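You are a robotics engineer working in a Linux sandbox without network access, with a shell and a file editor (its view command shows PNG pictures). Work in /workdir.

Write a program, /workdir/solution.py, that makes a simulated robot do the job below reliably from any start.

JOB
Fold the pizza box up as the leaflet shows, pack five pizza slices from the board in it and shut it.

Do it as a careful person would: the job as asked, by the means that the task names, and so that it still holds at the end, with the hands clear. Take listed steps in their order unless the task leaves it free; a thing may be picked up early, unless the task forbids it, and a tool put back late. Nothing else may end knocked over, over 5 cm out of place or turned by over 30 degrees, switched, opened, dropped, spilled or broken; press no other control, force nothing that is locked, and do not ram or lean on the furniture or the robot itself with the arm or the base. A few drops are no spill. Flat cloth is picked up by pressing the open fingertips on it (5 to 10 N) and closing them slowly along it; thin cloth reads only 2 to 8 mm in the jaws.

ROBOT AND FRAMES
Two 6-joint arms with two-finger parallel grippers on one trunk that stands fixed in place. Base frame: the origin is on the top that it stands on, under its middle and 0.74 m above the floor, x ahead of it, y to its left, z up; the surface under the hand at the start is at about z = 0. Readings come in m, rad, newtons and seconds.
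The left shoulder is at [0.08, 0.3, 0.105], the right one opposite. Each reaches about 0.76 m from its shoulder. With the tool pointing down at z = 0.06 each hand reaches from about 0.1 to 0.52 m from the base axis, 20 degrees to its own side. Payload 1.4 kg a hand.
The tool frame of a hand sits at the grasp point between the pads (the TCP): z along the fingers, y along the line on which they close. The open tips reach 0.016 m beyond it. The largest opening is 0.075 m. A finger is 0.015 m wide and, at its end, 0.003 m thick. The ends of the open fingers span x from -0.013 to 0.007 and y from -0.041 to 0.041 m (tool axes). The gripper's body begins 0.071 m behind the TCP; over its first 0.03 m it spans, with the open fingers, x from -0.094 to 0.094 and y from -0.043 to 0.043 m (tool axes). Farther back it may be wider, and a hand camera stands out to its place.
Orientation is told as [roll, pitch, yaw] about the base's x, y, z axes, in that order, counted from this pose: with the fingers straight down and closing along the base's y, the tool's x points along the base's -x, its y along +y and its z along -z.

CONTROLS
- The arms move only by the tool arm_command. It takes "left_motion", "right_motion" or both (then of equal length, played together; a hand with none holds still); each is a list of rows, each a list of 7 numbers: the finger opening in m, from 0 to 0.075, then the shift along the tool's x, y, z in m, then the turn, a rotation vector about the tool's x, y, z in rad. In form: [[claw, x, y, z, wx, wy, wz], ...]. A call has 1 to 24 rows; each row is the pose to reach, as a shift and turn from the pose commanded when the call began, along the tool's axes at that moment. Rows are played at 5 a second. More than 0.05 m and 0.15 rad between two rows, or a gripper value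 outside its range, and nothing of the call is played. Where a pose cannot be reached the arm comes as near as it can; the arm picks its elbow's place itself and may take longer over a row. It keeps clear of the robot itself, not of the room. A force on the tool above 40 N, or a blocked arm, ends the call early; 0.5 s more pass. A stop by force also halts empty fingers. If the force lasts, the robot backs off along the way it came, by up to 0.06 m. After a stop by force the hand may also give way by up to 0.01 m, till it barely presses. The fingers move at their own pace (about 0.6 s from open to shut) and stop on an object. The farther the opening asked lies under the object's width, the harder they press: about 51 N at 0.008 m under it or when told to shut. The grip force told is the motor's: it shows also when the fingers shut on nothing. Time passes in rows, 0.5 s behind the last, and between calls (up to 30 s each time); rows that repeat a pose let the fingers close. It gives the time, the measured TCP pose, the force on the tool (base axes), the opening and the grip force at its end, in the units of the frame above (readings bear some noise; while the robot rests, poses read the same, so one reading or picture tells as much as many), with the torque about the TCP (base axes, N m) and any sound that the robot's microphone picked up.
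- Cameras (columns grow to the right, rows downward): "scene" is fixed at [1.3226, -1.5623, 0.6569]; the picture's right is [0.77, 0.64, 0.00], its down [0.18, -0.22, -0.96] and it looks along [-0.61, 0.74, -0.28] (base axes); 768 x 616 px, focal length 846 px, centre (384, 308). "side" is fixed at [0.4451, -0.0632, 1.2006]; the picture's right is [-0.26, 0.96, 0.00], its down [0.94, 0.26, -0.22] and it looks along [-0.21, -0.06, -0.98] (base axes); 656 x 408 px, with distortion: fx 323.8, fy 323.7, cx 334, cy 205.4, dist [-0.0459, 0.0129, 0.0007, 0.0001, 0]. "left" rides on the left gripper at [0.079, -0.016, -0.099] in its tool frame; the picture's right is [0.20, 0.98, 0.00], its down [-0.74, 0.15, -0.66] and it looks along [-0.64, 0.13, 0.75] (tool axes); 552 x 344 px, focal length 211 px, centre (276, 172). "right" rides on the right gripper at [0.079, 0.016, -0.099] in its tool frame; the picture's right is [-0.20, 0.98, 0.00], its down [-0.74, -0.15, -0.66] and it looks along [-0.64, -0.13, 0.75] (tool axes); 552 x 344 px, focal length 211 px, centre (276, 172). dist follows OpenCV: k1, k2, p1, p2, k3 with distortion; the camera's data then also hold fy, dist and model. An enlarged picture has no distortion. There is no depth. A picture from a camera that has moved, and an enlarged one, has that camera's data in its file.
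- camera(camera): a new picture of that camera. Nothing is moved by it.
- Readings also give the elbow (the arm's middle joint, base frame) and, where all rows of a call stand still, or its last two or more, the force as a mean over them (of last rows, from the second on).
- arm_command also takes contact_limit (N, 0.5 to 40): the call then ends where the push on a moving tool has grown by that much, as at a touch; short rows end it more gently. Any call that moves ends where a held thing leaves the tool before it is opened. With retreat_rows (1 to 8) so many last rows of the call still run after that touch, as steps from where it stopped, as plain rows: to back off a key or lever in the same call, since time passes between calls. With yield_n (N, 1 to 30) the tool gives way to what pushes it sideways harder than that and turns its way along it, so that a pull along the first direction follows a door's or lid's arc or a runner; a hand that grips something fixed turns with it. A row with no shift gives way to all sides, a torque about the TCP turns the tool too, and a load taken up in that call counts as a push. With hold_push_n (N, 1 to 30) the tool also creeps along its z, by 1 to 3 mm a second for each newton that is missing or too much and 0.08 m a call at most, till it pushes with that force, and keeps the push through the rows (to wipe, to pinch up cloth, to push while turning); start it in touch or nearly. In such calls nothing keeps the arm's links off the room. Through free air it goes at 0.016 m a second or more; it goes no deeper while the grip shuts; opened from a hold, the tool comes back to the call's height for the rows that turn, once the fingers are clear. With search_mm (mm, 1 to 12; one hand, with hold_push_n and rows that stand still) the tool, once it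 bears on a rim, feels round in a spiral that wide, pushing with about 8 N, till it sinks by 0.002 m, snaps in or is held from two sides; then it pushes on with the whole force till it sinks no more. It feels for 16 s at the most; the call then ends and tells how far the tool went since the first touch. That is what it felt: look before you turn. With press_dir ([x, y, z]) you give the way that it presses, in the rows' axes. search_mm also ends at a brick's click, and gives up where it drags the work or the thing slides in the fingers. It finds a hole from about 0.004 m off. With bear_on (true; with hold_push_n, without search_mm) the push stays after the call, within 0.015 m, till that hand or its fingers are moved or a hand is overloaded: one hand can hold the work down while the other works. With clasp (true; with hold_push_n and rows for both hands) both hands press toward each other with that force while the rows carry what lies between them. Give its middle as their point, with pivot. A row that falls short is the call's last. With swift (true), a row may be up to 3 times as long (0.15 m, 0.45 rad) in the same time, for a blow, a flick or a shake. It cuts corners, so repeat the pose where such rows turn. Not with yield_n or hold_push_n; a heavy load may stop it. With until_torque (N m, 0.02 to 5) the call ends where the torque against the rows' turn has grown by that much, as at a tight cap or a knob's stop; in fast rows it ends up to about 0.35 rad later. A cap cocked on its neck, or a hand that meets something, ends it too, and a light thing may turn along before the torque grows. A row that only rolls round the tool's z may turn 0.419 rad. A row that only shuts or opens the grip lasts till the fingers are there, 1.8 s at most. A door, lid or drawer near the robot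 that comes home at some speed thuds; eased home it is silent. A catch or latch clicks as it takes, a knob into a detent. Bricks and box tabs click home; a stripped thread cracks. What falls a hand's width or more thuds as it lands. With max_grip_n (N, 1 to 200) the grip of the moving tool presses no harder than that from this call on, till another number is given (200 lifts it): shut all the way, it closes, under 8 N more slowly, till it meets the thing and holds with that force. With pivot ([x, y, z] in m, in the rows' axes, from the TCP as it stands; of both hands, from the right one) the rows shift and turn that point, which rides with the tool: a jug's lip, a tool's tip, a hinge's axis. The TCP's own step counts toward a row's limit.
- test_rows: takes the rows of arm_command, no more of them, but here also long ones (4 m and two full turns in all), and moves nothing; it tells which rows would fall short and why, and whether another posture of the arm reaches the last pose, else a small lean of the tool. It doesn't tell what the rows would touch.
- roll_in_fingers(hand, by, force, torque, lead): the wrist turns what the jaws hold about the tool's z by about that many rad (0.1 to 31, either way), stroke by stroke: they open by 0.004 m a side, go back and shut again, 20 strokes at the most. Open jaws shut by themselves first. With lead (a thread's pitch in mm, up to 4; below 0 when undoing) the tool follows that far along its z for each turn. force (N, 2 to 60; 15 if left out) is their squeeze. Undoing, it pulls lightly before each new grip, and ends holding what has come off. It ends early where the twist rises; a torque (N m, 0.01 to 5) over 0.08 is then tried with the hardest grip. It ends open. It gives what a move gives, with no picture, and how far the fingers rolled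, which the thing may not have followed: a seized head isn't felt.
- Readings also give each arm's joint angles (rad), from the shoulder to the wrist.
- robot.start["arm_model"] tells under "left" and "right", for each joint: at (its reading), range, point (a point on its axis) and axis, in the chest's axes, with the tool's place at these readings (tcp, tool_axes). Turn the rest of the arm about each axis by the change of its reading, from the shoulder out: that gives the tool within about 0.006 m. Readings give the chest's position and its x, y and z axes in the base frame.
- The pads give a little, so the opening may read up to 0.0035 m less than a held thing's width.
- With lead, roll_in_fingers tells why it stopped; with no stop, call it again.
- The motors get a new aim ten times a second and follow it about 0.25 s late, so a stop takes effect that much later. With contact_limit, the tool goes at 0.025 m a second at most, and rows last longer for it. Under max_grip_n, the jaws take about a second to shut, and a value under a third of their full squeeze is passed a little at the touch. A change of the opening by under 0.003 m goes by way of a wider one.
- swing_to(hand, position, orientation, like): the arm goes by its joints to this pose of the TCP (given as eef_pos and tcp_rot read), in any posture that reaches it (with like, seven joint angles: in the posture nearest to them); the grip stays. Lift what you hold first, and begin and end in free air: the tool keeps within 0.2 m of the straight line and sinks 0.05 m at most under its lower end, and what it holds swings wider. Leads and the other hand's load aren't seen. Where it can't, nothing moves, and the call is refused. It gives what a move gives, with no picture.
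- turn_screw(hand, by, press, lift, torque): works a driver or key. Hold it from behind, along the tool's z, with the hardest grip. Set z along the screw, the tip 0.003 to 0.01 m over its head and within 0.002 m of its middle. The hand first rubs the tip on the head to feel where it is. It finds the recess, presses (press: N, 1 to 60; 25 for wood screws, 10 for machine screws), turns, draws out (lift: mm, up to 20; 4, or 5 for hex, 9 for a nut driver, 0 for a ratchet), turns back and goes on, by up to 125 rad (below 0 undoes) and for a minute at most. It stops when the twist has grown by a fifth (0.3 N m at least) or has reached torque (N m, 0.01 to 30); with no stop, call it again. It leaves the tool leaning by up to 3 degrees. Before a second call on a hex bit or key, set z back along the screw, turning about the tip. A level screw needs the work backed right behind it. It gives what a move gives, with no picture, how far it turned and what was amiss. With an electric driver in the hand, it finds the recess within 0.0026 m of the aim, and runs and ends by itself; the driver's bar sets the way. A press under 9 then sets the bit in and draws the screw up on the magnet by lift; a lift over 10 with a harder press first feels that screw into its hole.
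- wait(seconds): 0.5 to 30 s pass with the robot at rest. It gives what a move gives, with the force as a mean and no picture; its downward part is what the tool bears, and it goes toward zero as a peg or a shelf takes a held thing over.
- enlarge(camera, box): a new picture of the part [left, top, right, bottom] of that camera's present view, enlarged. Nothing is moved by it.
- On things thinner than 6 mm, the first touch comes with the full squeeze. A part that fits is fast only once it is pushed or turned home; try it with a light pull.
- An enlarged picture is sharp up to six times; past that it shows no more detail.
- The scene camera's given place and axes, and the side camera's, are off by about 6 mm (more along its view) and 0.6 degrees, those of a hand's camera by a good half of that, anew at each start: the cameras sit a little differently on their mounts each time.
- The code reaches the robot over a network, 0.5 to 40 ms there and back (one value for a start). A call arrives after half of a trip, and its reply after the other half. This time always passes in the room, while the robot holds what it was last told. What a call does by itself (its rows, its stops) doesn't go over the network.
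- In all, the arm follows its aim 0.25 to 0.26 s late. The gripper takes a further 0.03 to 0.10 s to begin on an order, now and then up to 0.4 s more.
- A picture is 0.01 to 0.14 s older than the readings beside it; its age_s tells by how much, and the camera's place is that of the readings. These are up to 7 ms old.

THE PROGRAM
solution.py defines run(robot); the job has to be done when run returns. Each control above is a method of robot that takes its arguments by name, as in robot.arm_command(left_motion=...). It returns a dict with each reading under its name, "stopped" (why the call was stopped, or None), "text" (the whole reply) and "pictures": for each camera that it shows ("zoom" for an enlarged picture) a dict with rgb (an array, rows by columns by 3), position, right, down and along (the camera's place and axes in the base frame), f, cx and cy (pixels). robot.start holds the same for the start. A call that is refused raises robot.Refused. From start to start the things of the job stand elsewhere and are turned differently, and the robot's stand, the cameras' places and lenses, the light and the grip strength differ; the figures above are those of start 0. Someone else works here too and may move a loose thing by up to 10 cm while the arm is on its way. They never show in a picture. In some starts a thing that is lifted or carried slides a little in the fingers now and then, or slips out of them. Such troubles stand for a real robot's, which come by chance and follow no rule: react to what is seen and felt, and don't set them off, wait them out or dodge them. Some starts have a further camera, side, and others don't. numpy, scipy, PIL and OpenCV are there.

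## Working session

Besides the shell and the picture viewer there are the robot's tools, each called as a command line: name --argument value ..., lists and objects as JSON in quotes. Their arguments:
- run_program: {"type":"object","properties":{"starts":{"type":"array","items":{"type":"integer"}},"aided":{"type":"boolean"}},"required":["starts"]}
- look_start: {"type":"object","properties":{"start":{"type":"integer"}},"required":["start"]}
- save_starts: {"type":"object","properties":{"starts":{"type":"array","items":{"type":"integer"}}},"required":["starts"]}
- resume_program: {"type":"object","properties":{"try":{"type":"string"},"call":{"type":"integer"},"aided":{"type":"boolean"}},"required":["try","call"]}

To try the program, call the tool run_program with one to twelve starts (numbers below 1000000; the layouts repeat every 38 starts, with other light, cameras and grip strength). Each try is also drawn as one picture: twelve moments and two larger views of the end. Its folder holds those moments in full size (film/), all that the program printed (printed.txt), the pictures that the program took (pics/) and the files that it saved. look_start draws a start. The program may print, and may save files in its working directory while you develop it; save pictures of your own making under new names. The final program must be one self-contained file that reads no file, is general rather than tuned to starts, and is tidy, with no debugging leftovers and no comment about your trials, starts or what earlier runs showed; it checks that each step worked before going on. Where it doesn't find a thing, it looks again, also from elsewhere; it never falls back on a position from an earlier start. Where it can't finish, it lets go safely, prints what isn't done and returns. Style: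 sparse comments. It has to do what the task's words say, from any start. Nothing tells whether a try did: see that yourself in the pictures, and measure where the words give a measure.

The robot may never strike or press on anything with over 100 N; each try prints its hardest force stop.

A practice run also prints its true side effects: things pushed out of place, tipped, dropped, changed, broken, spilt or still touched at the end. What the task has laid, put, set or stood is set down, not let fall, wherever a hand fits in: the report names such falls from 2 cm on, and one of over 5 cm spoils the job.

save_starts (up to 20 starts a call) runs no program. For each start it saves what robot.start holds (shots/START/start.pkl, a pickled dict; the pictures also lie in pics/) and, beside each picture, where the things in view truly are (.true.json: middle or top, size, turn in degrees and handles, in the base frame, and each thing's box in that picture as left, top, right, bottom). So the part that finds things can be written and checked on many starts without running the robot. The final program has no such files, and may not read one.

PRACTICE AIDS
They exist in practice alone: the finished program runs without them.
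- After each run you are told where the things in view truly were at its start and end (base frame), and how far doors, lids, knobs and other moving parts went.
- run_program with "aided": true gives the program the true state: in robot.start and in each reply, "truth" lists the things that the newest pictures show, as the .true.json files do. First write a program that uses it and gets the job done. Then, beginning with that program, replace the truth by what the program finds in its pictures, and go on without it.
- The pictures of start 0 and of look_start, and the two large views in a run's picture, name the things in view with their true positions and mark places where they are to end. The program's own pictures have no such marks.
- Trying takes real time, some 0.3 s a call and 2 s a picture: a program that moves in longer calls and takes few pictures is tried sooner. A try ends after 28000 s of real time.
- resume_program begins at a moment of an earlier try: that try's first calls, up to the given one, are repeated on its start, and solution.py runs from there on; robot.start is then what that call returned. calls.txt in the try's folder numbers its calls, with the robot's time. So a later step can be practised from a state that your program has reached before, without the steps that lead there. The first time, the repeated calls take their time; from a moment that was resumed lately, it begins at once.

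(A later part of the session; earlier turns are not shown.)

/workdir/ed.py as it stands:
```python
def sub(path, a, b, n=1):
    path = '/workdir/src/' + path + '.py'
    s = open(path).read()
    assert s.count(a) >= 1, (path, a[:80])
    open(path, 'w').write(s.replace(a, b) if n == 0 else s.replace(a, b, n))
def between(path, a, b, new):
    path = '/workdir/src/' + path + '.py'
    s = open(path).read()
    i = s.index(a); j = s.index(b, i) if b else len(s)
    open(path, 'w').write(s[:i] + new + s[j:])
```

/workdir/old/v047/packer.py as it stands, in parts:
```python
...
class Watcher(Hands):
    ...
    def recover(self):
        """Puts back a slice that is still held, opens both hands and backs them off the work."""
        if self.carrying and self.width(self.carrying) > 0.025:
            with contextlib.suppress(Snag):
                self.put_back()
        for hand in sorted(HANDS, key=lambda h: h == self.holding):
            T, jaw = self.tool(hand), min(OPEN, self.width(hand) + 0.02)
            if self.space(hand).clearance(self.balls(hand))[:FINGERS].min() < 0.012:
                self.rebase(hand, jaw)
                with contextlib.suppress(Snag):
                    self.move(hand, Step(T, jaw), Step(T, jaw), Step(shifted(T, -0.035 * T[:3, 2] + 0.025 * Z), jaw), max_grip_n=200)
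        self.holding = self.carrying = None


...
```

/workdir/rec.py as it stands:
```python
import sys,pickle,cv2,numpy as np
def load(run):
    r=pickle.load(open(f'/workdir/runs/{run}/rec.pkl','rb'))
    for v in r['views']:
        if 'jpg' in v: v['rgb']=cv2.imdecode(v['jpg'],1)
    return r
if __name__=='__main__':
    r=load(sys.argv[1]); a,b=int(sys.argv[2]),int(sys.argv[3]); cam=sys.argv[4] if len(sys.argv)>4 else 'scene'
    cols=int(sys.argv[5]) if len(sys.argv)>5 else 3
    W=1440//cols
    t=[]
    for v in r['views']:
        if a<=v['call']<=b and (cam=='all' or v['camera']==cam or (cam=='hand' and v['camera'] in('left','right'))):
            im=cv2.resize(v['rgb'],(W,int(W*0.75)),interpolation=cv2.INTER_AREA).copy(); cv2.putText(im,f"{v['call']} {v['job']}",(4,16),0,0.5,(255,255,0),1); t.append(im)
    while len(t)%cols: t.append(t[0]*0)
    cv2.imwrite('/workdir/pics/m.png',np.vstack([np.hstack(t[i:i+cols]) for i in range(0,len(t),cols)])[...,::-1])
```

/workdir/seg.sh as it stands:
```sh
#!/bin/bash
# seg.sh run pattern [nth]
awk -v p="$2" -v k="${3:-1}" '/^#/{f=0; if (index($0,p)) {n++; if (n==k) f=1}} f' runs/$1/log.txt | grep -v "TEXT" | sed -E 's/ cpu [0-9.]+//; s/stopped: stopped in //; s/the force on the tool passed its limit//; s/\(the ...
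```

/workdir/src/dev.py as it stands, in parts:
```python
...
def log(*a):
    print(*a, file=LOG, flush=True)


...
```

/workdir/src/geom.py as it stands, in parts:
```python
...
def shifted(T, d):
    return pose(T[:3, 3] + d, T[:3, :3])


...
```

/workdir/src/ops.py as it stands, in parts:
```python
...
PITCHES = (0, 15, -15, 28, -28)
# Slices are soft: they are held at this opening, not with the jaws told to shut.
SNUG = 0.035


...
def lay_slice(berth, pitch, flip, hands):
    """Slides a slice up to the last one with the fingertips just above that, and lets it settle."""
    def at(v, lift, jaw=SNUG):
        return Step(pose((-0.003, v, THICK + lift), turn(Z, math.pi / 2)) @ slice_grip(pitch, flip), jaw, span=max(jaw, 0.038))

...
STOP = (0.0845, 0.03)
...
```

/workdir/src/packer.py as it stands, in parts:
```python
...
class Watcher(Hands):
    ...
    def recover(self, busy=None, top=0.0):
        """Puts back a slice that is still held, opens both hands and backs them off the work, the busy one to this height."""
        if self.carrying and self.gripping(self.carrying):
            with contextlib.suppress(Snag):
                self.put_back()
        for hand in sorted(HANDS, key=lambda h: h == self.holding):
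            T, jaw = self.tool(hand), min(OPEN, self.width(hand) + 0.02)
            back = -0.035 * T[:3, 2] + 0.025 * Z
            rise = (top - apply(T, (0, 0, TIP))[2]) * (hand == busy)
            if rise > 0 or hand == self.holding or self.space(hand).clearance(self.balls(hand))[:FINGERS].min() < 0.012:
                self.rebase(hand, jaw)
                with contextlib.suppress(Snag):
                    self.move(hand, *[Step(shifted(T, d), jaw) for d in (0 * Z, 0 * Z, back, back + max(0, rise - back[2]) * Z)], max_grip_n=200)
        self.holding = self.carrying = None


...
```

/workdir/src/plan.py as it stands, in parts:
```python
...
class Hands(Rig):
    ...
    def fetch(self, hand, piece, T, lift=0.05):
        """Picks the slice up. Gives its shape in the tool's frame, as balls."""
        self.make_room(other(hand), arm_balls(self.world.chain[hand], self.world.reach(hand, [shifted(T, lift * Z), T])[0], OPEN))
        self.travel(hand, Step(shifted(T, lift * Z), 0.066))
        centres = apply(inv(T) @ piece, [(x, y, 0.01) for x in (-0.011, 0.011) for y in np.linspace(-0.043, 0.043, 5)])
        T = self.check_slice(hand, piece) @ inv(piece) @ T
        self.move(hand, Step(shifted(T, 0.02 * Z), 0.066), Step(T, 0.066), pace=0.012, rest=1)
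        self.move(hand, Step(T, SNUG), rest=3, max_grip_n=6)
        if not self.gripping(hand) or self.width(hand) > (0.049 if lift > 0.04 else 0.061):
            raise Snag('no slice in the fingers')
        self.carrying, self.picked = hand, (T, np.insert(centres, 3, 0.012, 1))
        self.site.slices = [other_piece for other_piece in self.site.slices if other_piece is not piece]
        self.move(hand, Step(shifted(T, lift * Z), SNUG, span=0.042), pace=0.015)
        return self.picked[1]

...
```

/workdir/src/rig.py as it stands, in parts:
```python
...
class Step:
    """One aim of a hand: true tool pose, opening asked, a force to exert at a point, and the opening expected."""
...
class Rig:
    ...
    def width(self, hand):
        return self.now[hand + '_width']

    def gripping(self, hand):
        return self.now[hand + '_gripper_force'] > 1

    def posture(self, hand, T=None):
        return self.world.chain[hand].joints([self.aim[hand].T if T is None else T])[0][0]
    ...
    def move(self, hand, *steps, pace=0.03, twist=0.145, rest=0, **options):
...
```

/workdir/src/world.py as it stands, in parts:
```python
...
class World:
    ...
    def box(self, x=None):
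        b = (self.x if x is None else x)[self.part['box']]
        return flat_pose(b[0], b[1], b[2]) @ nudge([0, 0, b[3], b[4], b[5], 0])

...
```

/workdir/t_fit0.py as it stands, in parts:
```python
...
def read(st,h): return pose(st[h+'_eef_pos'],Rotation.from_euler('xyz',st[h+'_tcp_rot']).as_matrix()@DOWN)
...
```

```bash
cd /workdir && python3 - <<'E'
from ed import *
import re
for m in ('ops','plan'):
    s=open(f'src/{m}.py').read()
    s=s.replace("# Slices are soft: they are held at this opening, not with the jaws told to shut.\nSNUG = 0.035\n","# Slices are soft, and break at about twice this squeeze (N).\nSOFT_GRIP = 4.5\n")
    s=s.replace('jaw=SNUG','jaw=0.0').replace('SNUG','0')
    open(f'src/{m}.py','w').write(s)
sub('plan',"""rest=3, max_grip_n=6)
        if not self.gripping(hand) or self.width(hand) > (0.049 if lift > 0.04 else 0.061):""","""rest=3, max_grip_n=SOFT_GRIP)
        if not 0.028 < self.width(hand) < (0.049 if lift > 0.04 else 0.061):""")
sub('rig',"""    def gripping(self, hand):
        return self.now[hand + '_gripper_force'] > 1

""","")
sub('packer',"self.gripping(self.carrying)","self.width(self.carrying) > 0.025")
sub('packer',"""                    self.move(hand, *[Step(shifted(T, d), jaw) for d in (0 * Z, 0 * Z, back, back + max(0, rise - back[2]) * Z)], max_grip_n=200)""",
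"""                    self.move(hand, Step(T, jaw))
                    self.move(hand, *[Step(shifted(T, d), jaw) for d in (back, back + max(0, rise - back[2]) * Z)], max_grip_n=200)""")
E
grep -n "SNUG\|gripper_force" src/*.py fake.py | head; ./seg.sh 049_start21 shut 1; ./seg.sh 049_start25 shut 1;  ./seg.sh 049_start47 shut 1
```

```text
src/dev.py:88:    log(f"{tag} {h[0]} tip={ints(apply(inv(B) @ T, (0, 0, TIP)) * 1000)} w={w * 1000:.0f} e={ints(e)} F={ints(g.now[h + '_force'])} g={g.now[h + '_gripper_force']:.0f}" + (box if box != SHOWN.get('box') else '') + ' ' + ang)
src/e20.py:20:            log('force', f, 'pitch', pitch, 't', round(g.now['time'] - t, 1), 'w', g.width(h), g.now[h + '_gripper_force'])
src/e20.py:22:            log('   w', g.width(h), g.now[h + '_gripper_force'])
src/e20.py:25:            log('   w', g.width(h), g.now[h + '_gripper_force'], [(t['centre'], t['tilt']) for t in TRUTH['slices'] if t['centre'][2] > 0.03])
src/e22.py:33:                s = f'{g.width(h) * 1000:.1f}/{g.now[h + "_gripper_force"]}'
src/e22.py:35:                s += f' {g.width(h) * 1000:.1f}/{g.now[h + "_gripper_force"]}'
src/e22.py:38:                s += f' {g.width(h) * 1000:.1f}/{g.now[h + "_gripper_force"]}'
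fake.py:26:            r[h + '_width'] = self.w[h]; r[h + '_force'] = np.zeros(3); r[h + '_gripper_force'] = 4 * (self.w[h] == SNUG)
# ('shut', 'lid') right cost 0.7 call 731 t=1178
  hold l tip=85,53,31 w=0 e=0,0,-0 F=-5,4,0 g=40 
   check 1 moved 1,-3,-0 err 4,-2,-0
  r tip=-246,-69,60 w=75 e=-0,0,0 F=-0,-0,2 g=0 
  r tip=13,-70,168 w=75 e=1,-1,1 F=-0,-2,1 g=0 box=389,-283,2 73 t0 lid=14
   row 8 (right hand):  at 45 N 
   sees_shut True [0, 172] lid 89 true [36, 25, 89] err 4,-1,-0
DONE
real 1555 sim 1209
# ('shut', 'lid') right cost 0.6 call 628 t=1004
  hold l tip=86,-48,34 w=0 e=0,-0,-0 F=-1,-0,1 g=41 
   check 1 moved 1,7,-0 err -2,2,-0
  r tip=-252,53,46 w=75 e=-0,-0,1 F=0,-1,0 g=0 
  r tip=9,57,163 w=75 e=0,1,1 F=-1,-4,-1 g=0 box=235,72,2 -261 t0 lid=22
  r tip=60,54,99 w=75 e=-0,0,1 F=1,-0,1 g=0 lid=68
  r tip=60,53,98 w=75 e=-0,-0,0 F=1,-0,2 g=0 box=236,68,2 -264 t0 flap=99
  r tip=61,53,94 w=75 e=-0,0,0 F=2,-0,2 g=0 flap=97 lid=71
  r tip=62,54,93 w=75 e=-0,0,0 F=1,0,2 g=0 lid=73
  r tip=62,53,90 w=75 e=-0,-0,0 F=0,-1,6 g=0 box=236,67,2 -264 t0 flap=94 lid=75
  r tip=62,54,89 w=75 e=-0,0,0 F=0,-1,3 g=0 
  r tip=63,54,85 w=75 e=-0,0,0 F=-1,-0,4 g=0 lid=79
  r tip=62,54,85 w=75 e=-0,0,0 F=1,-3,3 g=0 flap=96
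  r tip=63,54,72 w=75 e=-1,-0,0 F=0,-1,4 g=0 box=236,66,2 -264 t0 flap=92 lid=87
  r tip=64,54,72 w=75 e=-1,-0,0 F=0,-0,4 g=0 
  r tip=60,54,57 w=75 e=-2,-0,0 F=-1,-2,12 g=0 flap=85 lid=95
  r tip=67,51,72 w=75 e=-0,-0,0 F=0,1,-0 g=0 
  r tip=60,52,102 w=75 e=-0,-0,-0 F=-0,1,-2 g=0 
   sees_shut True [0, 488] lid 94 true [16, 95, 85] err -1,-1,-0
  r tip=46,48,131 w=75 e=1,-1,-1 F=0,-0,-1 g=0 
   sees_shut True [0, 511] lid 94 true [16, 95, 85] err -2,-2,-0
DONE
real 1485 sim 1054
# ('shut', 'lid') right cost 1.1 call 689 t=1204
  hold l tip=85,26,32 w=0 e=0,0,-0 F=-5,2,-0 g=44 
   check 1 moved 0,-2,0 err 11,1,0
  r tip=-249,83,54 w=75 e=-0,-0,0 F=-0,-1,0 g=0 
  r tip=5,87,157 w=75 e=0,1,1 F=-0,-3,2 g=1 box=480,-165,3 83 t1 lid=22
  r tip=60,85,97 w=75 e=-0,1,1 F=-1,-2,2 g=0 box=480,-165,2 83 t0 lid=69
  r tip=58,82,97 w=74 e=-1,0,0 F=-1,-3,3 g=1 box=480,-175,1 77 t0 flap=97
  r tip=60,85,92 w=75 e=-0,1,1 F=1,-1,2 g=0 box=478,-177,2 78 t0 flap=93 lid=76
  r tip=60,85,92 w=75 e=-0,1,1 F=0,-1,3 g=0 box=477,-178,1 78 t0 flap=95
  r tip=61,85,88 w=75 e=-0,1,1 F=-0,-1,4 g=0 box=477,-178,2 78 t0 lid=79
  r tip=62,84,86 w=75 e=-1,1,0 F=-0,-1,1 g=1 lid=82
  r tip=62,84,84 w=75 e=-0,1,0 F=1,-0,4 g=0 box=478,-179,2 78 t0 
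  r tip=62,84,83 w=75 e=-0,1,0 F=1,-2,3 g=0 lid=83
  r tip=64,84,73 w=75 e=-1,1,0 F=-0,-1,6 g=0 flap=99 lid=88
  r tip=64,84,72 w=75 e=-1,1,0 F=1,-1,3 g=0 flap=90
  r tip=62,89,57 w=74 e=-1,2,0 F=-2,-1,17 g=0 box=476,-179,2 78 t0 flap=87 lid=93
  r tip=67,79,71 w=74 e=0,-0,0 F=0,0,-2 g=0 
  r tip=60,79,103 w=74 e=-0,-0,-1 F=-1,-1,-2 g=0 
   sees_shut True [0, 952] lid 92 true [19, 93, 87] err 10,1,-0
  r tip=51,76,132 w=74 e=0,-1,-1 F=-0,0,-1 g=0 
   sees_shut True [0, 1070] lid 92 true [19, 93, 87] err 9,1,-0
DONE
real 1642 sim 1256
```

```bash
cd /workdir && ./seg.sh 049_start24 shut 1 | head -50; ./seg.sh 049_start24 shut 2 | head -40;  ./seg.sh 049_start20 shut 1; ./seg.sh 049_start20 shut 2 | head -40
```

```text
# ('shut', 'lid') right cost 1.0 call 768 t=1238
  hold l tip=85,52,30 w=0 e=0,0,-1 F=-3,3,0 g=43 
   check 1 moved 0,-2,0 err 7,-3,-0
  r tip=-247,-66,55 w=74 e=-0,0,0 F=-0,-0,1 g=0 
  r tip=12,-67,167 w=75 e=0,-0,1 F=-2,-1,1 g=1 box=408,-277,3 77 t1 lid=12
  r tip=46,-66,102 w=75 e=-4,1,2 F=-6,-1,21 g=3 box=413,-275,1 79 t0 flap=120 lid=48
  r tip=47,-67,102 w=75 e=-4,1,1 F=-6,-1,21 g=3 box=414,-275,1 79 t0 
  r tip=47,-67,98 w=75 e=-4,1,1 F=-6,-1,26 g=3 box=415,-275,1 79 t0 
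  r tip=47,-68,98 w=75 e=-4,1,1 F=-6,-0,26 g=3 
  r tip=47,-66,94 w=75 e=-5,1,1 F=-8,0,30 g=3 
  r tip=47,-67,94 w=75 e=-5,1,1 F=-7,0,30 g=4 box=416,-275,1 79 t0 
  r tip=46,-68,93 w=75 e=-5,1,1 F=-8,2,36 g=4 
  r tip=46,-68,93 w=75 e=-5,1,1 F=-8,2,34 g=4 box=417,-275,1 79 t0 
   row 3 (right hand):  at 46 N 
  r tip=46,-72,100 w=75 e=-0,-0,-0 F=-5,2,15 g=3 box=418,-275,2 79 t0 lid=51
  r tip=49,-70,97 w=75 e=-4,1,1 F=-6,-0,26 g=3 box=419,-274,1 78 t0 lid=49
  r tip=49,-71,97 w=75 e=-4,0,1 F=-5,-0,25 g=3 box=420,-274,1 78 t0 
  r tip=49,-70,94 w=75 e=-4,1,1 F=-7,0,32 g=3 
  r tip=49,-71,94 w=75 e=-5,1,1 F=-7,1,30 g=4 box=421,-274,1 78 t0 
  r tip=48,-72,92 w=75 e=-5,0,1 F=-7,2,38 g=4 
  r tip=48,-72,92 w=75 e=-5,0,1 F=-8,2,37 g=4 box=422,-274,1 78 t0 
   row 1 (right hand):  at 45 N 
  r tip=48,-76,101 w=75 e=-0,0,-0 F=-5,2,16 g=3 box=422,-275,2 78 t0 lid=51
  r tip=51,-74,97 w=75 e=-4,-0,1 F=-5,-1,24 g=4 box=424,-274,1 78 t0 lid=50
  r tip=51,-75,97 w=75 e=-4,-0,1 F=-5,-1,24 g=4 
  r tip=51,-74,94 w=75 e=-5,-0,1 F=-6,0,29 g=3 box=425,-274,1 78 t0 
  r tip=51,-74,94 w=75 e=-4,-0,1 F=-5,0,29 g=3 
  r tip=51,-75,93 w=75 e=-5,-0,1 F=-8,1,34 g=4 
  r tip=51,-75,93 w=75 e=-5,-0,1 F=-8,1,34 g=3 box=426,-274,1 78 t0 
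   row 1 (right hand):  at 43 N 
SNAG the card does not yield
   sees_shut False [0, 11] lid 48 true [46, 26, 73] err -30,-29,-17
   study riscsi LOST
   study riscsiri back:44/1.00 flap:74/1.00
   look 437,-267,81 err 7,-3,0 -> back=44 heel-=86 inner=96 lid=28 rim=86 
# ('shut', 'lid') right cost 1.2 call 840 t=1308
  hold l tip=85,52,30 w=0 e=0,0,-1 F=-3,2,1 g=43 box=430,-264,2 81 t0 back=46 flap=73 lid=26
   check 1 moved 1,-1,0 err 8,-3,0
  r tip=-139,-43,164 w=75 e=0,0,0 F=0,-1,1 g=0 
  r tip=13,-42,154 w=75 e=2,1,2 F=-2,-1,-1 g=0 box=431,-261,2 83 t0 lid=38
  r tip=60,-41,89 w=75 e=1,1,1 F=0,0,2 g=0 lid=73
  r tip=58,-43,89 w=75 e=1,1,0 F=-1,-1,1 g=0 box=437,-274,2 89 t0 flap=82 lid=74
  r tip=58,-43,85 w=75 e=0,1,0 F=-1,-1,5 g=0 flap=78 lid=77
  r tip=57,-44,85 w=75 e=-0,1,0 F=1,-1,4 g=1 flap=75 lid=79
  r tip=57,-43,83 w=75 e=-0,1,0 F=-0,-1,12 g=0 
  r tip=56,-45,83 w=75 e=-1,0,-0 F=-0,-2,10 g=0 box=439,-275,2 -270 t0 
  r tip=56,-45,82 w=75 e=-1,0,-0 F=-2,-1,17 g=0 box=439,-276,2 -270 t0 
  r tip=56,-47,82 w=75 e=-1,-0,-0 F=-2,-2,14 g=1 box=440,-277,2 -269 t0 
  r tip=56,-46,76 w=75 e=-2,-0,-0 F=-6,-2,24 g=0 box=441,-277,1 -269 t0 
  r tip=61,-46,67 w=75 e=-1,0,0 F=-0,-1,6 g=1 box=441,-277,2 -269 t0 flap=48 lid=84
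  r tip=58,-42,87 w=75 e=1,1,0 F=2,-0,3 g=0 flap=59 lid=79
  r tip=58,-42,87 w=75 e=1,1,0 F=1,0,1 g=0 
  r tip=58,-42,82 w=75 e=1,1,0 F=3,0,2 g=0 lid=81
  r tip=59,-42,82 w=75 e=1,1,0 F=2,-0,1 g=0 
  r tip=60,-42,79 w=75 e=1,1,0 F=0,-0,2 g=0 
  r tip=60,-42,79 w=75 e=1,1,0 F=-0,-1,2 g=0 
  r tip=61,-42,77 w=75 e=1,1,0 F=0,-0,2 g=0 lid=83
  r tip=61,-41,76 w=75 e=1,1,0 F=0,-0,2 g=0 flap=61
  r tip=62,-42,68 w=75 e=-0,1,0 F=-2,-1,9 g=0 box=441,-278,2 -269 t0 flap=44 lid=88
  r tip=62,-41,67 w=75 e=0,1,0 F=-1,-1,7 g=0 flap=40
  r tip=63,-40,56 w=74 e=-1,2,0 F=-3,-0,24 g=0 flap=-13 inner=94 lid=90 rim=85
  r tip=62,-47,66 w=75 e=-0,0,-0 F=-2,0,-2 g=0 flap=9 lid=88
  r tip=56,-50,94 w=75 e=-0,-0,-0 F=-1,1,-0 g=0 flap=16 lid=77
   sees_shut False [78, 89] lid 65 true [46, 77, 16] err 7,6,-0
  r tip=52,-49,95 w=75 e=-0,-0,-0 F=1,-0,-1 g=0 
  r tip=59,-43,89 w=75 e=1,1,-0 F=1,1,3 g=0 lid=79
  r tip=57,-44,89 w=75 e=0,1,-0 F=0,-1,3 g=0 box=449,-292,2 -264 t0 
  r tip=57,-45,85 w=75 e=0,1,0 F=1,-0,3 g=0 flap=9 lid=81
  r tip=57,-45,85 w=75 e=0,1,0 F=0,-0,2 g=1 flap=11
  r tip=58,-45,82 w=75 e=0,1,0 F=0,-2,3 g=1 box=449,-293,2 -264 t0 flap=7
  r tip=58,-45,81 w=75 e=0,1,0 F=0,0,2 g=0 flap=13 lid=83
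  r tip=59,-44,77 w=75 e=-0,1,0 F=0,-1,3 g=0 box=450,-293,2 -264 t0 flap=7 lid=85
  r tip=59,-44,77 w=75 e=-0,1,0 F=0,-1,1 g=0 flap=12
  r tip=61,-44,65 w=75 e=-1,1,0 F=-2,-2,2 g=0 box=450,-294,2 -264 t0 flap=-7 lid=89
  r tip=62,-44,65 w=75 e=-1,1,0 F=-1,-1,1 g=1 flap=9
# ('shut', 'lid') left cost 0.4 call 790 t=1358
  hold r tip=84,-2,26 w=0 e=-1,0,0 F=5,-0,-0 g=43 box=348,-9,2 -46 t0 
   check 1 moved -2,1,-0 err -10,4,-0
  l tip=-248,72,59 w=75 e=-0,0,-1 F=0,1,1 g=0 
  l tip=8,77,163 w=75 e=1,0,-1 F=-5,5,-0 g=0 box=353,-6,5 -60 t2 lid=17
   row 7 (left hand):  at 51 N 
   sees_shut False [0, 0] lid 48 true [36, 15, 78] err -29,-14,29
   study lescsi LOST
   study lescsile back:36/1.00 flap:78/1.00
   look 356,12,-75 err -11,3,0 -> back=36 lid=7 rim=88 wing+=90 
# ('shut', 'lid') left cost 0.7 call 812 t=1393
  hold r tip=85,25,32 w=0 e=0,0,0 F=2,-0,1 g=42 box=367,9,2 -75 t0 back=36 lid=7
   check 1 moved -0,1,0 err -11,4,0
  l tip=-208,-82,123 w=75 e=-0,1,-1 F=0,1,2 g=0 
  l tip=11,-79,164 w=75 e=-1,0,-1 F=-3,3,-1 g=0 box=362,2,2 -69 t0 lid=23
  l tip=59,-78,100 w=75 e=-0,0,-1 F=1,1,3 g=0 box=362,2,2 -68 t0 lid=67
  l tip=58,-78,98 w=75 e=0,0,-0 F=1,0,4 g=0 box=355,12,2 -62 t0 flap=95 lid=68
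  l tip=59,-78,95 w=75 e=0,0,-0 F=-0,0,4 g=0 box=354,13,2 -62 t0 flap=93 lid=70
  l tip=59,-78,94 w=75 e=0,0,-0 F=-0,0,1 g=0 box=353,14,2 -62 t0 
  l tip=60,-78,91 w=75 e=0,0,-0 F=1,1,7 g=0 flap=90 lid=73
  l tip=60,-78,90 w=75 e=0,0,-0 F=-1,2,6 g=0 
  l tip=60,-78,89 w=75 e=1,0,-0 F=-2,6,13 g=0 
  l tip=60,-78,89 w=75 e=1,-0,-0 F=-2,6,14 g=0 
  l tip=60,-79,83 w=75 e=1,0,-0 F=-1,7,25 g=0 inner=90 rim=90
  l tip=60,-79,83 w=75 e=1,0,-0 F=-1,7,24 g=0 
  l tip=58,-79,99 w=75 e=0,-0,-0 F=0,1,2 g=0 box=353,14,2 -61 t0 flap=78 lid=68
  l tip=58,-79,98 w=75 e=0,-0,-0 F=1,0,2 g=0 box=351,17,2 -59 t0 flap=84
  l tip=60,-78,95 w=75 e=0,-0,-0 F=0,1,2 g=0 flap=81 lid=71
  l tip=60,-78,94 w=75 e=0,0,-0 F=-0,0,2 g=0 
  l tip=61,-78,89 w=75 e=0,0,-0 F=1,1,3 g=0 flap=78 lid=74
  l tip=61,-79,88 w=75 e=1,0,-0 F=0,0,0 g=0 box=350,18,2 -59 t0 
  l tip=62,-78,85 w=75 e=0,0,-0 F=2,1,3 g=0 flap=75 lid=77
  l tip=62,-79,84 w=75 e=1,0,-0 F=0,0,1 g=0 box=349,18,2 -59 t0 
  l tip=64,-78,73 w=75 e=1,0,-0 F=-2,4,4 g=0 box=349,19,2 -59 t0 flap=53 lid=84
  l tip=64,-78,73 w=75 e=1,0,-0 F=-2,4,2 g=0 
  l tip=63,-79,63 w=75 e=1,0,-0 F=0,3,19 g=0 flap=1 heel-=90 lid=89
  l tip=66,-77,72 w=75 e=0,-0,-0 F=0,2,-1 g=0 box=349,18,2 -58 t0 flap=24 lid=86
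  l tip=58,-76,101 w=75 e=0,-0,0 F=-0,-0,-1 g=0 lid=74
   sees_shut False [0, 0] lid 67 true [36, 74, 24] err 7,-5,-17
  l tip=58,-76,102 w=75 e=0,-0,0 F=0,-0,-1 g=0 
  l tip=58,-78,97 w=75 e=0,0,0 F=0,1,2 g=0 
  l tip=58,-78,97 w=75 e=0,0,0 F=0,-0,2 g=0 
  l tip=59,-78,94 w=75 e=0,0,-0 F=0,2,5 g=0 box=349,19,2 -58 t0 flap=18 lid=77
  l tip=59,-78,93 w=75 e=0,0,-0 F=1,1,4 g=0 box=348,19,2 -58 t0 flap=20
  l tip=61,-78,88 w=75 e=1,0,-0 F=-0,2,4 g=0 box=347,20,2 -57 t0 flap=9 lid=80
  l tip=61,-79,87 w=75 e=1,0,-0 F=1,1,4 g=0 box=346,20,2 -57 t0 flap=12
  l tip=61,-79,84 w=75 e=1,0,-0 F=1,1,5 g=0 box=346,21,2 -57 t0 flap=5 lid=82
  l tip=61,-79,84 w=75 e=1,0,-0 F=-0,0,3 g=0 box=345,21,2 -56 t0 flap=11
  l tip=62,-79,73 w=75 e=1,0,-0 F=1,1,5 g=0 box=345,22,2 -56 t0 flap=-14 lid=87
  l tip=63,-79,72 w=75 e=1,0,-0 F=0,1,3 g=0 box=344,22,2 -56 t0 flap=12
```

```bash
cd /workdir && python3 rec.py 049_start21 731 760 all 3
```

```text
(no output)
```

View /workdir/pics/m.png

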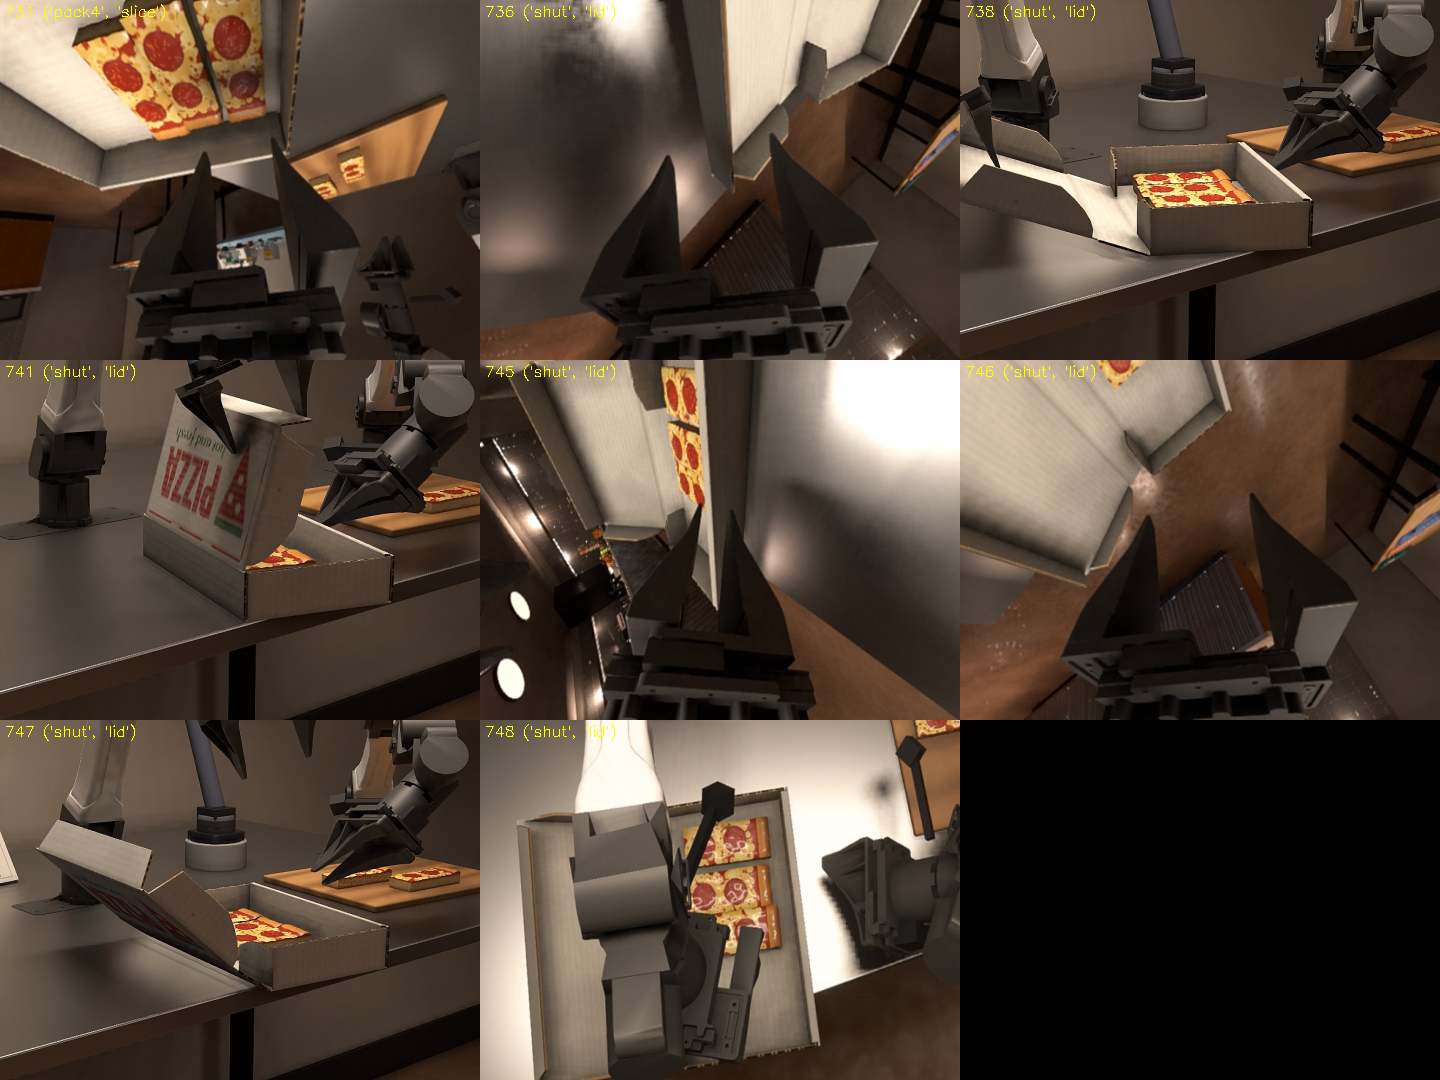

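```bash
cd /workdir && cat t_ang.py; python3 t_ang.py 049; python3 t_ang.py 047; python3 t_ang.py 046; cat src/card.py | sed -n 1,75p; python3 rec.py 049_start24 776 784 scene 2
```

```text
import re,glob,sys
for f in sorted(sum([glob.glob(f'runs/{r}_start*/log.txt') for r in sys.argv[1:]],[])):
    T={};E={};st=''
    L=open(f).read().split('\n')
    for i,l in enumerate(L):
        if l.startswith("# ('shut"): st=' OVERLOAD' if any('stopped' in x for x in L[i:i+7]) else ''; sw=[x for x in L[i:i+7] if ' tip=' in x and 'hold' not in x][1:3]; break
        for n,v in re.findall(r' ([a-z]+[+-]?)=(-?\d+)(?= |$)',l):
            (E if l.strip().startswith('look') else T)[n]=v
    else: continue
    print(f[5:16],' '.join(f"{n}={T.get(n)}/{E.get(n)}" for n in ('wing+','wing-','heel+','heel-','back','flap')),st,[re.search(r'F=\S+',x)[0] for x in sw])
049_start20 wing+=93/93 wing-=92/92 heel+=90/89 heel-=87/86 back=20/20 flap=78/79  OVERLOAD ['F=-5,5,-0']
049_start21 wing+=94/91 wing-=93/92 heel+=87/87 heel-=88/87 back=21/20 flap=75/75  OVERLOAD ['F=-0,-2,1']
049_start24 wing+=95/93 wing-=93/88 heel+=87/87 heel-=86/84 back=19/18 flap=73/72  ['F=-2,-1,1', 'F=-6,-1,21']
049_start25 wing+=95/89 wing-=91/87 heel+=86/86 heel-=88/88 back=16/16 flap=79/79  ['F=-1,-4,-1', 'F=1,-0,1']
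049_start47 wing+=97/94 wing-=93/87 heel+=90/92 heel-=87/85 back=19/19 flap=81/83  ['F=-0,-3,2', 'F=-1,-2,2']
047_start0/ wing+=92/94 wing-=95/89 heel+=87/87 heel-=89/89 back=21/19 flap=93/93  ['F=2,-1,3', 'F=-1,-0,4']
047_start10 wing+=93/92 wing-=93/91 heel+=87/87 heel-=87/88 back=18/17 flap=86/86  ['F=-2,5,-1', 'F=0,0,3']
047_start12 wing+=94/91 wing-=92/89 heel+=88/89 heel-=87/87 back=21/19 flap=88/87  ['F=3,-2,3', 'F=-1,-0,2']
047_start14 wing+=94/91 wing-=92/92 heel+=89/90 heel-=88/85 back=20/19 flap=95/94  ['F=1,-2,0', 'F=-0,-2,3']
047_start17 wing+=91/87 wing-=91/88 heel+=87/87 heel-=88/89 back=20/18 flap=90/90  ['F=-0,-1,2', 'F=-1,-0,3']
047_start19 wing+=98/96 wing-=93/97 heel+=94/94 heel-=88/87 back=20/19 flap=95/96  ['F=-0,-2,2', 'F=-1,-0,4']
047_start2/ wing+=94/96 wing-=93/91 heel+=87/87 heel-=90/89 back=20/18 flap=73/74  ['F=-0,-2,2', 'F=-1,-0,3']
047_start3/ wing+=96/97 wing-=92/92 heel+=87/87 heel-=92/93 back=17/16 flap=91/89  ['F=1,-3,1', 'F=-1,-3,2']
047_start44 wing+=92/92 wing-=93/88 heel+=88/87 heel-=90/90 back=19/18 flap=92/93  ['F=0,-1,2', 'F=0,-1,3']
047_start5/ wing+=94/91 wing-=94/94 heel+=88/88 heel-=91/88 back=20/19 flap=90/90  ['F=2,1,3', 'F=-0,1,3']
046_start2/ wing+=94/94 wing-=91/88 heel+=87/86 heel-=90/91 back=20/19 flap=79/80  OVERLOAD ['F=-2,-2,3']
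046_start3/ wing+=94/94 wing-=92/96 heel+=87/87 heel-=90/87 back=16/15 flap=81/83  OVERLOAD ['F=4,-6,4']


# The blank in its own frame, in mm: x runs from the lid to the front wall, y across, z up.
THICK = 0.003


def _mirror(half):
    return half + [(x, -y) for x, y in reversed(half)]


def _panels():
    rows = [
        ('base', None, (0, 0), Z, _mirror([(-79, 126.5), (79, 126.5)])),
        ('front', 'base', (79, 0), -Y, _mirror([(79, 127.9), (128.1, 127.9)])),
        ('rim', 'front', (128.1, 0), -Y, _mirror([(128.1, 123.7), (134.8, 123.7)])),
        ('inner', 'rim', (134.8, 0), -Y, _mirror([(134.8, 123.7), (181.8, 120.5), (181.8, 87.3), (184.9, 85.3),
                                                  (184.9, 54.7), (181.8, 52.7)])),
        ('back', 'base', (-79, 0), Y, _mirror([(-128.2, 126.7), (-79, 126.7)])),
        ('lid', 'back', (-128.2, 0), Y, _mirror([(-276.2, 122.5), (-128.2, 122.5)])),
        ('flap', 'lid', (-276.2, 0), Y, _mirror([(-317, 105.5), (-276.2, 117.5)])),
    ]
    for s, t in ((1, '+'), (-1, '-')):
        for name, parent, (x, y), axis, outline in [
            ('side', 'base', (0, 126.5), s * X, [(-76.4, 126.5), (-76.4, 175.7), (76.4, 175.7), (76.4, 126.5)]),
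            ('ear', 'side' + t, (75.8, 0), -Y, [(75.8, 130.6), (75.8, 173.9), (115.4, 173.9), (135.5, 163.9), (135.5, 130.6)]),
            ('heel', 'side' + t, (-75.8, 0), Y, [(-132.2, 130.6), (-132.2, 163.9), (-112.4, 173.9), (-75.8, 173.9), (-75.8, 130.6)]),
            ('wing', 'lid', (0, 122.2), s * X, [(-269.5, 122.2), (-253.5, 163.3), (-180, 163.3), (-162.3, 154.6), (-145.8, 141.7),
                                                (-136, 130.5), (-134.3, 122.2)]),
        ]:
            rows.append((name + t, parent, (x, s * y), axis, [(a, s * b) for a, b in outline][::s]))
    return {name: dict(parent=parent, point=vec(x / 1000, y / 1000, THICK / 2), axis=axis, outline=np.array(outline) / 1000)
            for name, parent, (x, y), axis, outline in rows}


PANELS = _panels()
NAMES = list(PANELS)
FOLDS = NAMES[1:]
SLOTS = [np.array([(70, 51.8 * s), (74.8, 51.8 * s), (74.8, 88.6 * s), (70, 88.6 * s)])[::s] / 1000 for s in (1, -1)]


def _swing(panel):
    S = np.zeros((4, 4))
    S[:3, :3] = np.cross(np.eye(3), panel['axis'])
    S[:3, 3] = -S[:3, :3] @ panel['point']
    return S


SWINGS = {name: _swing(PANELS[name]) for name in FOLDS}


def panel_frames(folds):
    """Where each panel's flat coordinates lie in the box frame, for these fold angles (rad; single or in stacks)."""
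    out = {'base': np.eye(4)}
    for name, S in SWINGS.items():
        a = np.asarray(folds.get(name, 0.0))[..., None, None]
        out[name] = out[PANELS[name]['parent']] @ (np.eye(4) + np.sin(a) * S + (1 - np.cos(a)) * (S @ S))
    return out


LOCKED = {'front': 89.5, 'rim': 83, 'inner': 96, 'side+': 89.5, 'side-': 89.5, 'ear+': 90, 'ear-': 90}


def locked(folds):
    return folds['front'] > rad(80) and folds['rim'] + folds['inner'] > rad(165)


def enclosed(folds):
    return ['ear+', 'ear-'] * int(locked(folds))


def branch(*names):
    """These panels and all that hang on them."""
    out = list(names)
    for name in FOLDS:
        if PANELS[name]['parent'] in out and name not in out:
```

View /workdir/pics/m.png

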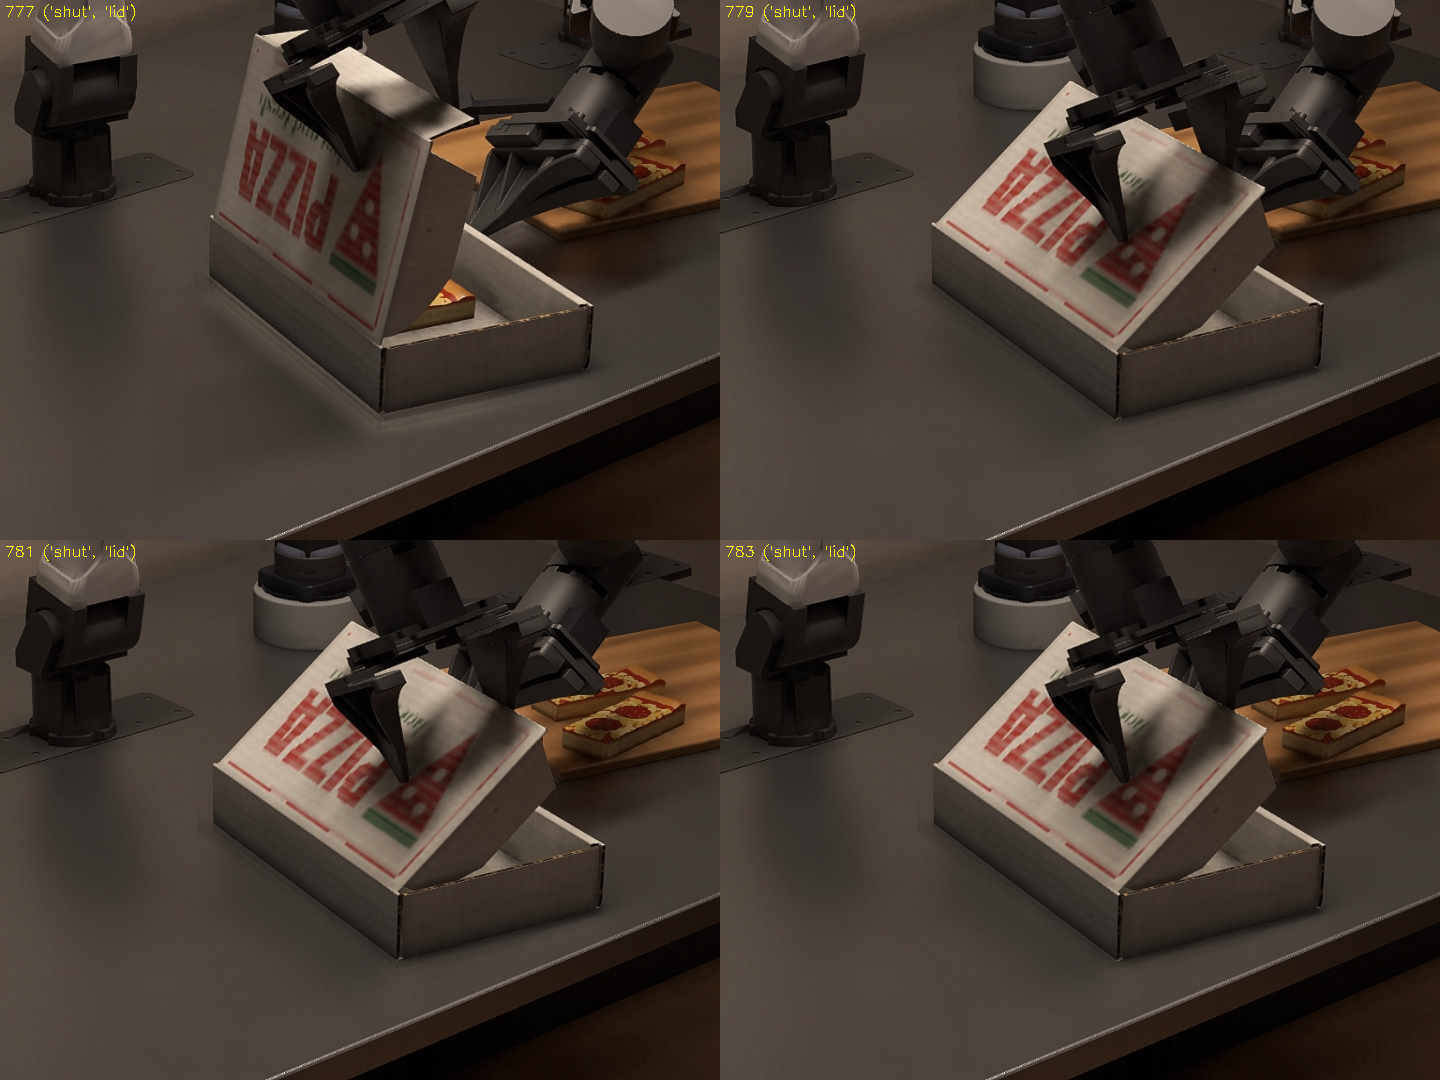

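```bash
cd /workdir && cat > t_rot.py <<'E'
import re,glob,sys,math
for f in sorted(sum([glob.glob(f'runs/{r}_start*/log.txt') for r in sys.argv[1:]],[])):
    L=open(f).read().split('\n'); box=None; out=None; n=0
    for l in L:
        m=re.search(r'box=(-?\d+),(-?\d+),-?\d+ (-?\d+)',l)
        if m: box=[int(x) for x in m.groups()]
        if l.startswith('#'):
            if out: print(f[5:16],out)
            out='' if "'shut'" in l and 'drag' not in l else None; k=0
            if out is not None:
                n+=1
                if n>2: out=None
            continue
        if out is None: continue
        t=re.search(r'tip=(-?\d+),(-?\d+),(-?\d+).*F=(\S+)',l)
        if 'hold' in l: out+=f'stop v={t[2]} '; b0=box
        elif t and k<5:
            k+=1
            if k==1: out+=f'push v={t[2]} |'; s=int(t[2])
            else:
                h=math.radians(b0[2]); dx,dy=box[0]-b0[0],box[1]-b0[1]; da=(box[2]-b0[2]+180)%360-180
                du=dx*math.cos(h)+dy*math.sin(h)
                out+=f' [u{du:.0f} v{-dx*math.sin(h)+dy*math.cos(h):.0f} a{da} at push {du-math.radians(da)*s:.0f}]'
        elif 'stopped' in l and k<5: out+=' STOP'; k=9
    if out: print(f[5:16],out)
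E
python3 t_rot.py 046 047 049
```

```text
046_start2/ stop v=51 push v=-64 | [u9 v-6 a7 at push 17] STOP
046_start2/ stop v=52 push v=-66 | [u0 v0 a0 at push 0] STOP
046_start3/ stop v=-48 push v=29 | [u3 v0 a-1 at push 3] STOP
046_start3/ stop v=-21 
047_start0/ stop v=27 push v=-44 | [u10 v0 a2 at push 12] [u9 v2 a2 at push 11] [u9 v1 a2 at push 11] [u9 v1 a2 at push 11]
047_start0/ stop v=54 push v=-64 | [u0 v0 a0 at push 0] [u4 v-2 a1 at push 5] [u1 v-3 a3 at push 4] [u-1 v-3 a3 at push 2]
047_start10 stop v=50 push v=-76 | [u9 v-6 a6 at push 17] [u9 v-6 a6 at push 17] [u8 v-6 a7 at push 17] [u3 v-3 a9 at push 15]
047_start12 stop v=29 push v=-64 | [u6 v-1 a3 at push 9] [u6 v-1 a3 at push 9] [u6 v-1 a3 at push 9] [u1 v-1 a5 at push 7]
047_start12 stop v=1 
047_start14 stop v=0 push v=-68 | [u5 v1 a2 at push 8] [u5 v1 a2 at push 8] [u5 v1 a2 at push 8] [u5 v0 a2 at push 7]
047_start14 stop v=0 
047_start17 stop v=3 push v=-61 | [u6 v1 a2 at push 8] [u5 v1 a2 at push 7] [u5 v1 a2 at push 7] [u5 v1 a2 at push 7]
047_start17 stop v=27 push v=-42 | [u8 v-2 a2 at push 9] [u8 v-2 a2 at push 9] [u10 v-2 a2 at push 11] STOP
047_start19 stop v=52 push v=-14 | [u3 v-2 a2 at push 4] [u2 v-2 a2 at push 3] [u2 v-2 a2 at push 3] [u2 v-2 a2 at push 3]
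047_start19 stop v=-47 push v=77 | [u0 v0 a0 at push 0] [u0 v0 a0 at push 0] [u0 v0 a0 at push 0] [u0 v0 a0 at push 0]
047_start2/ stop v=52 push v=-41 | [u6 v-3 a3 at push 9] [u6 v-3 a3 at push 9] [u3 v-5 a6 at push 7] [u1 v-6 a6 at push 5]
047_start3/ stop v=-48 push v=30 | [u4 v3 a-2 at push 5] [u4 v3 a-3 at push 6] [u4 v3 a-3 at push 6] [u0 v5 a-4 at push 3]
047_start3/ stop v=-47 
047_start44 stop v=-21 push v=82 | [u6 v3 a-4 at push 12] [u5 v4 a-4 at push 11] [u5 v4 a-4 at push 11] [u3 v4 a-5 at push 10]
047_start44 stop v=-21 
047_start5/ stop v=47 push v=-31 | [u6 v-2 a1 at push 6] [u5 v-2 a1 at push 5] [u5 v-2 a1 at push 5] [u-1 v-3 a4 at push 1]
047_start5/ stop v=-22 push v=64 | [u-0 v-0 a0 at push -0] [u17 v23 a-22 at push 41] [u32 v22 a-24 at push 59] [u42 v17 a-24 at push 69]
049_start20 stop v=-2 push v=72 | [u1 v6 a-14 at push 19] STOP
049_start20 stop v=25 push v=-82 | [u5 v-7 a6 at push 14] [u5 v-7 a7 at push 15] [u-6 v-11 a13 at push 13] [u-7 v-12 a13 at push 11]
049_start21 stop v=53 push v=-69 | [u18 v-11 a13 at push 33] STOP
049_start24 stop v=52 push v=-66 | [u18 v-8 a13 at push 33] [u22 v-11 a15 at push 40] [u23 v-12 a15 at push 40] [u23 v-13 a15 at push 40]
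049_start24 stop v=52 push v=-43 | [u3 v-1 a2 at push 5] [u3 v-1 a2 at push 5] [u-9 v-8 a8 at push -3] [u-9 v-8 a8 at push -3]
049_start25 stop v=-48 push v=53 | [u8 v9 a-8 at push 15] [u8 v9 a-8 at push 15] [u4 v9 a-11 at push 14] [u4 v9 a-11 at push 14]
049_start47 stop v=26 push v=83 | [u6 v2 a-2 at push 9] [u6 v2 a-2 at push 9] [u-4 v1 a-8 at push 8] [u-6 v2 a-7 at push 4]
```

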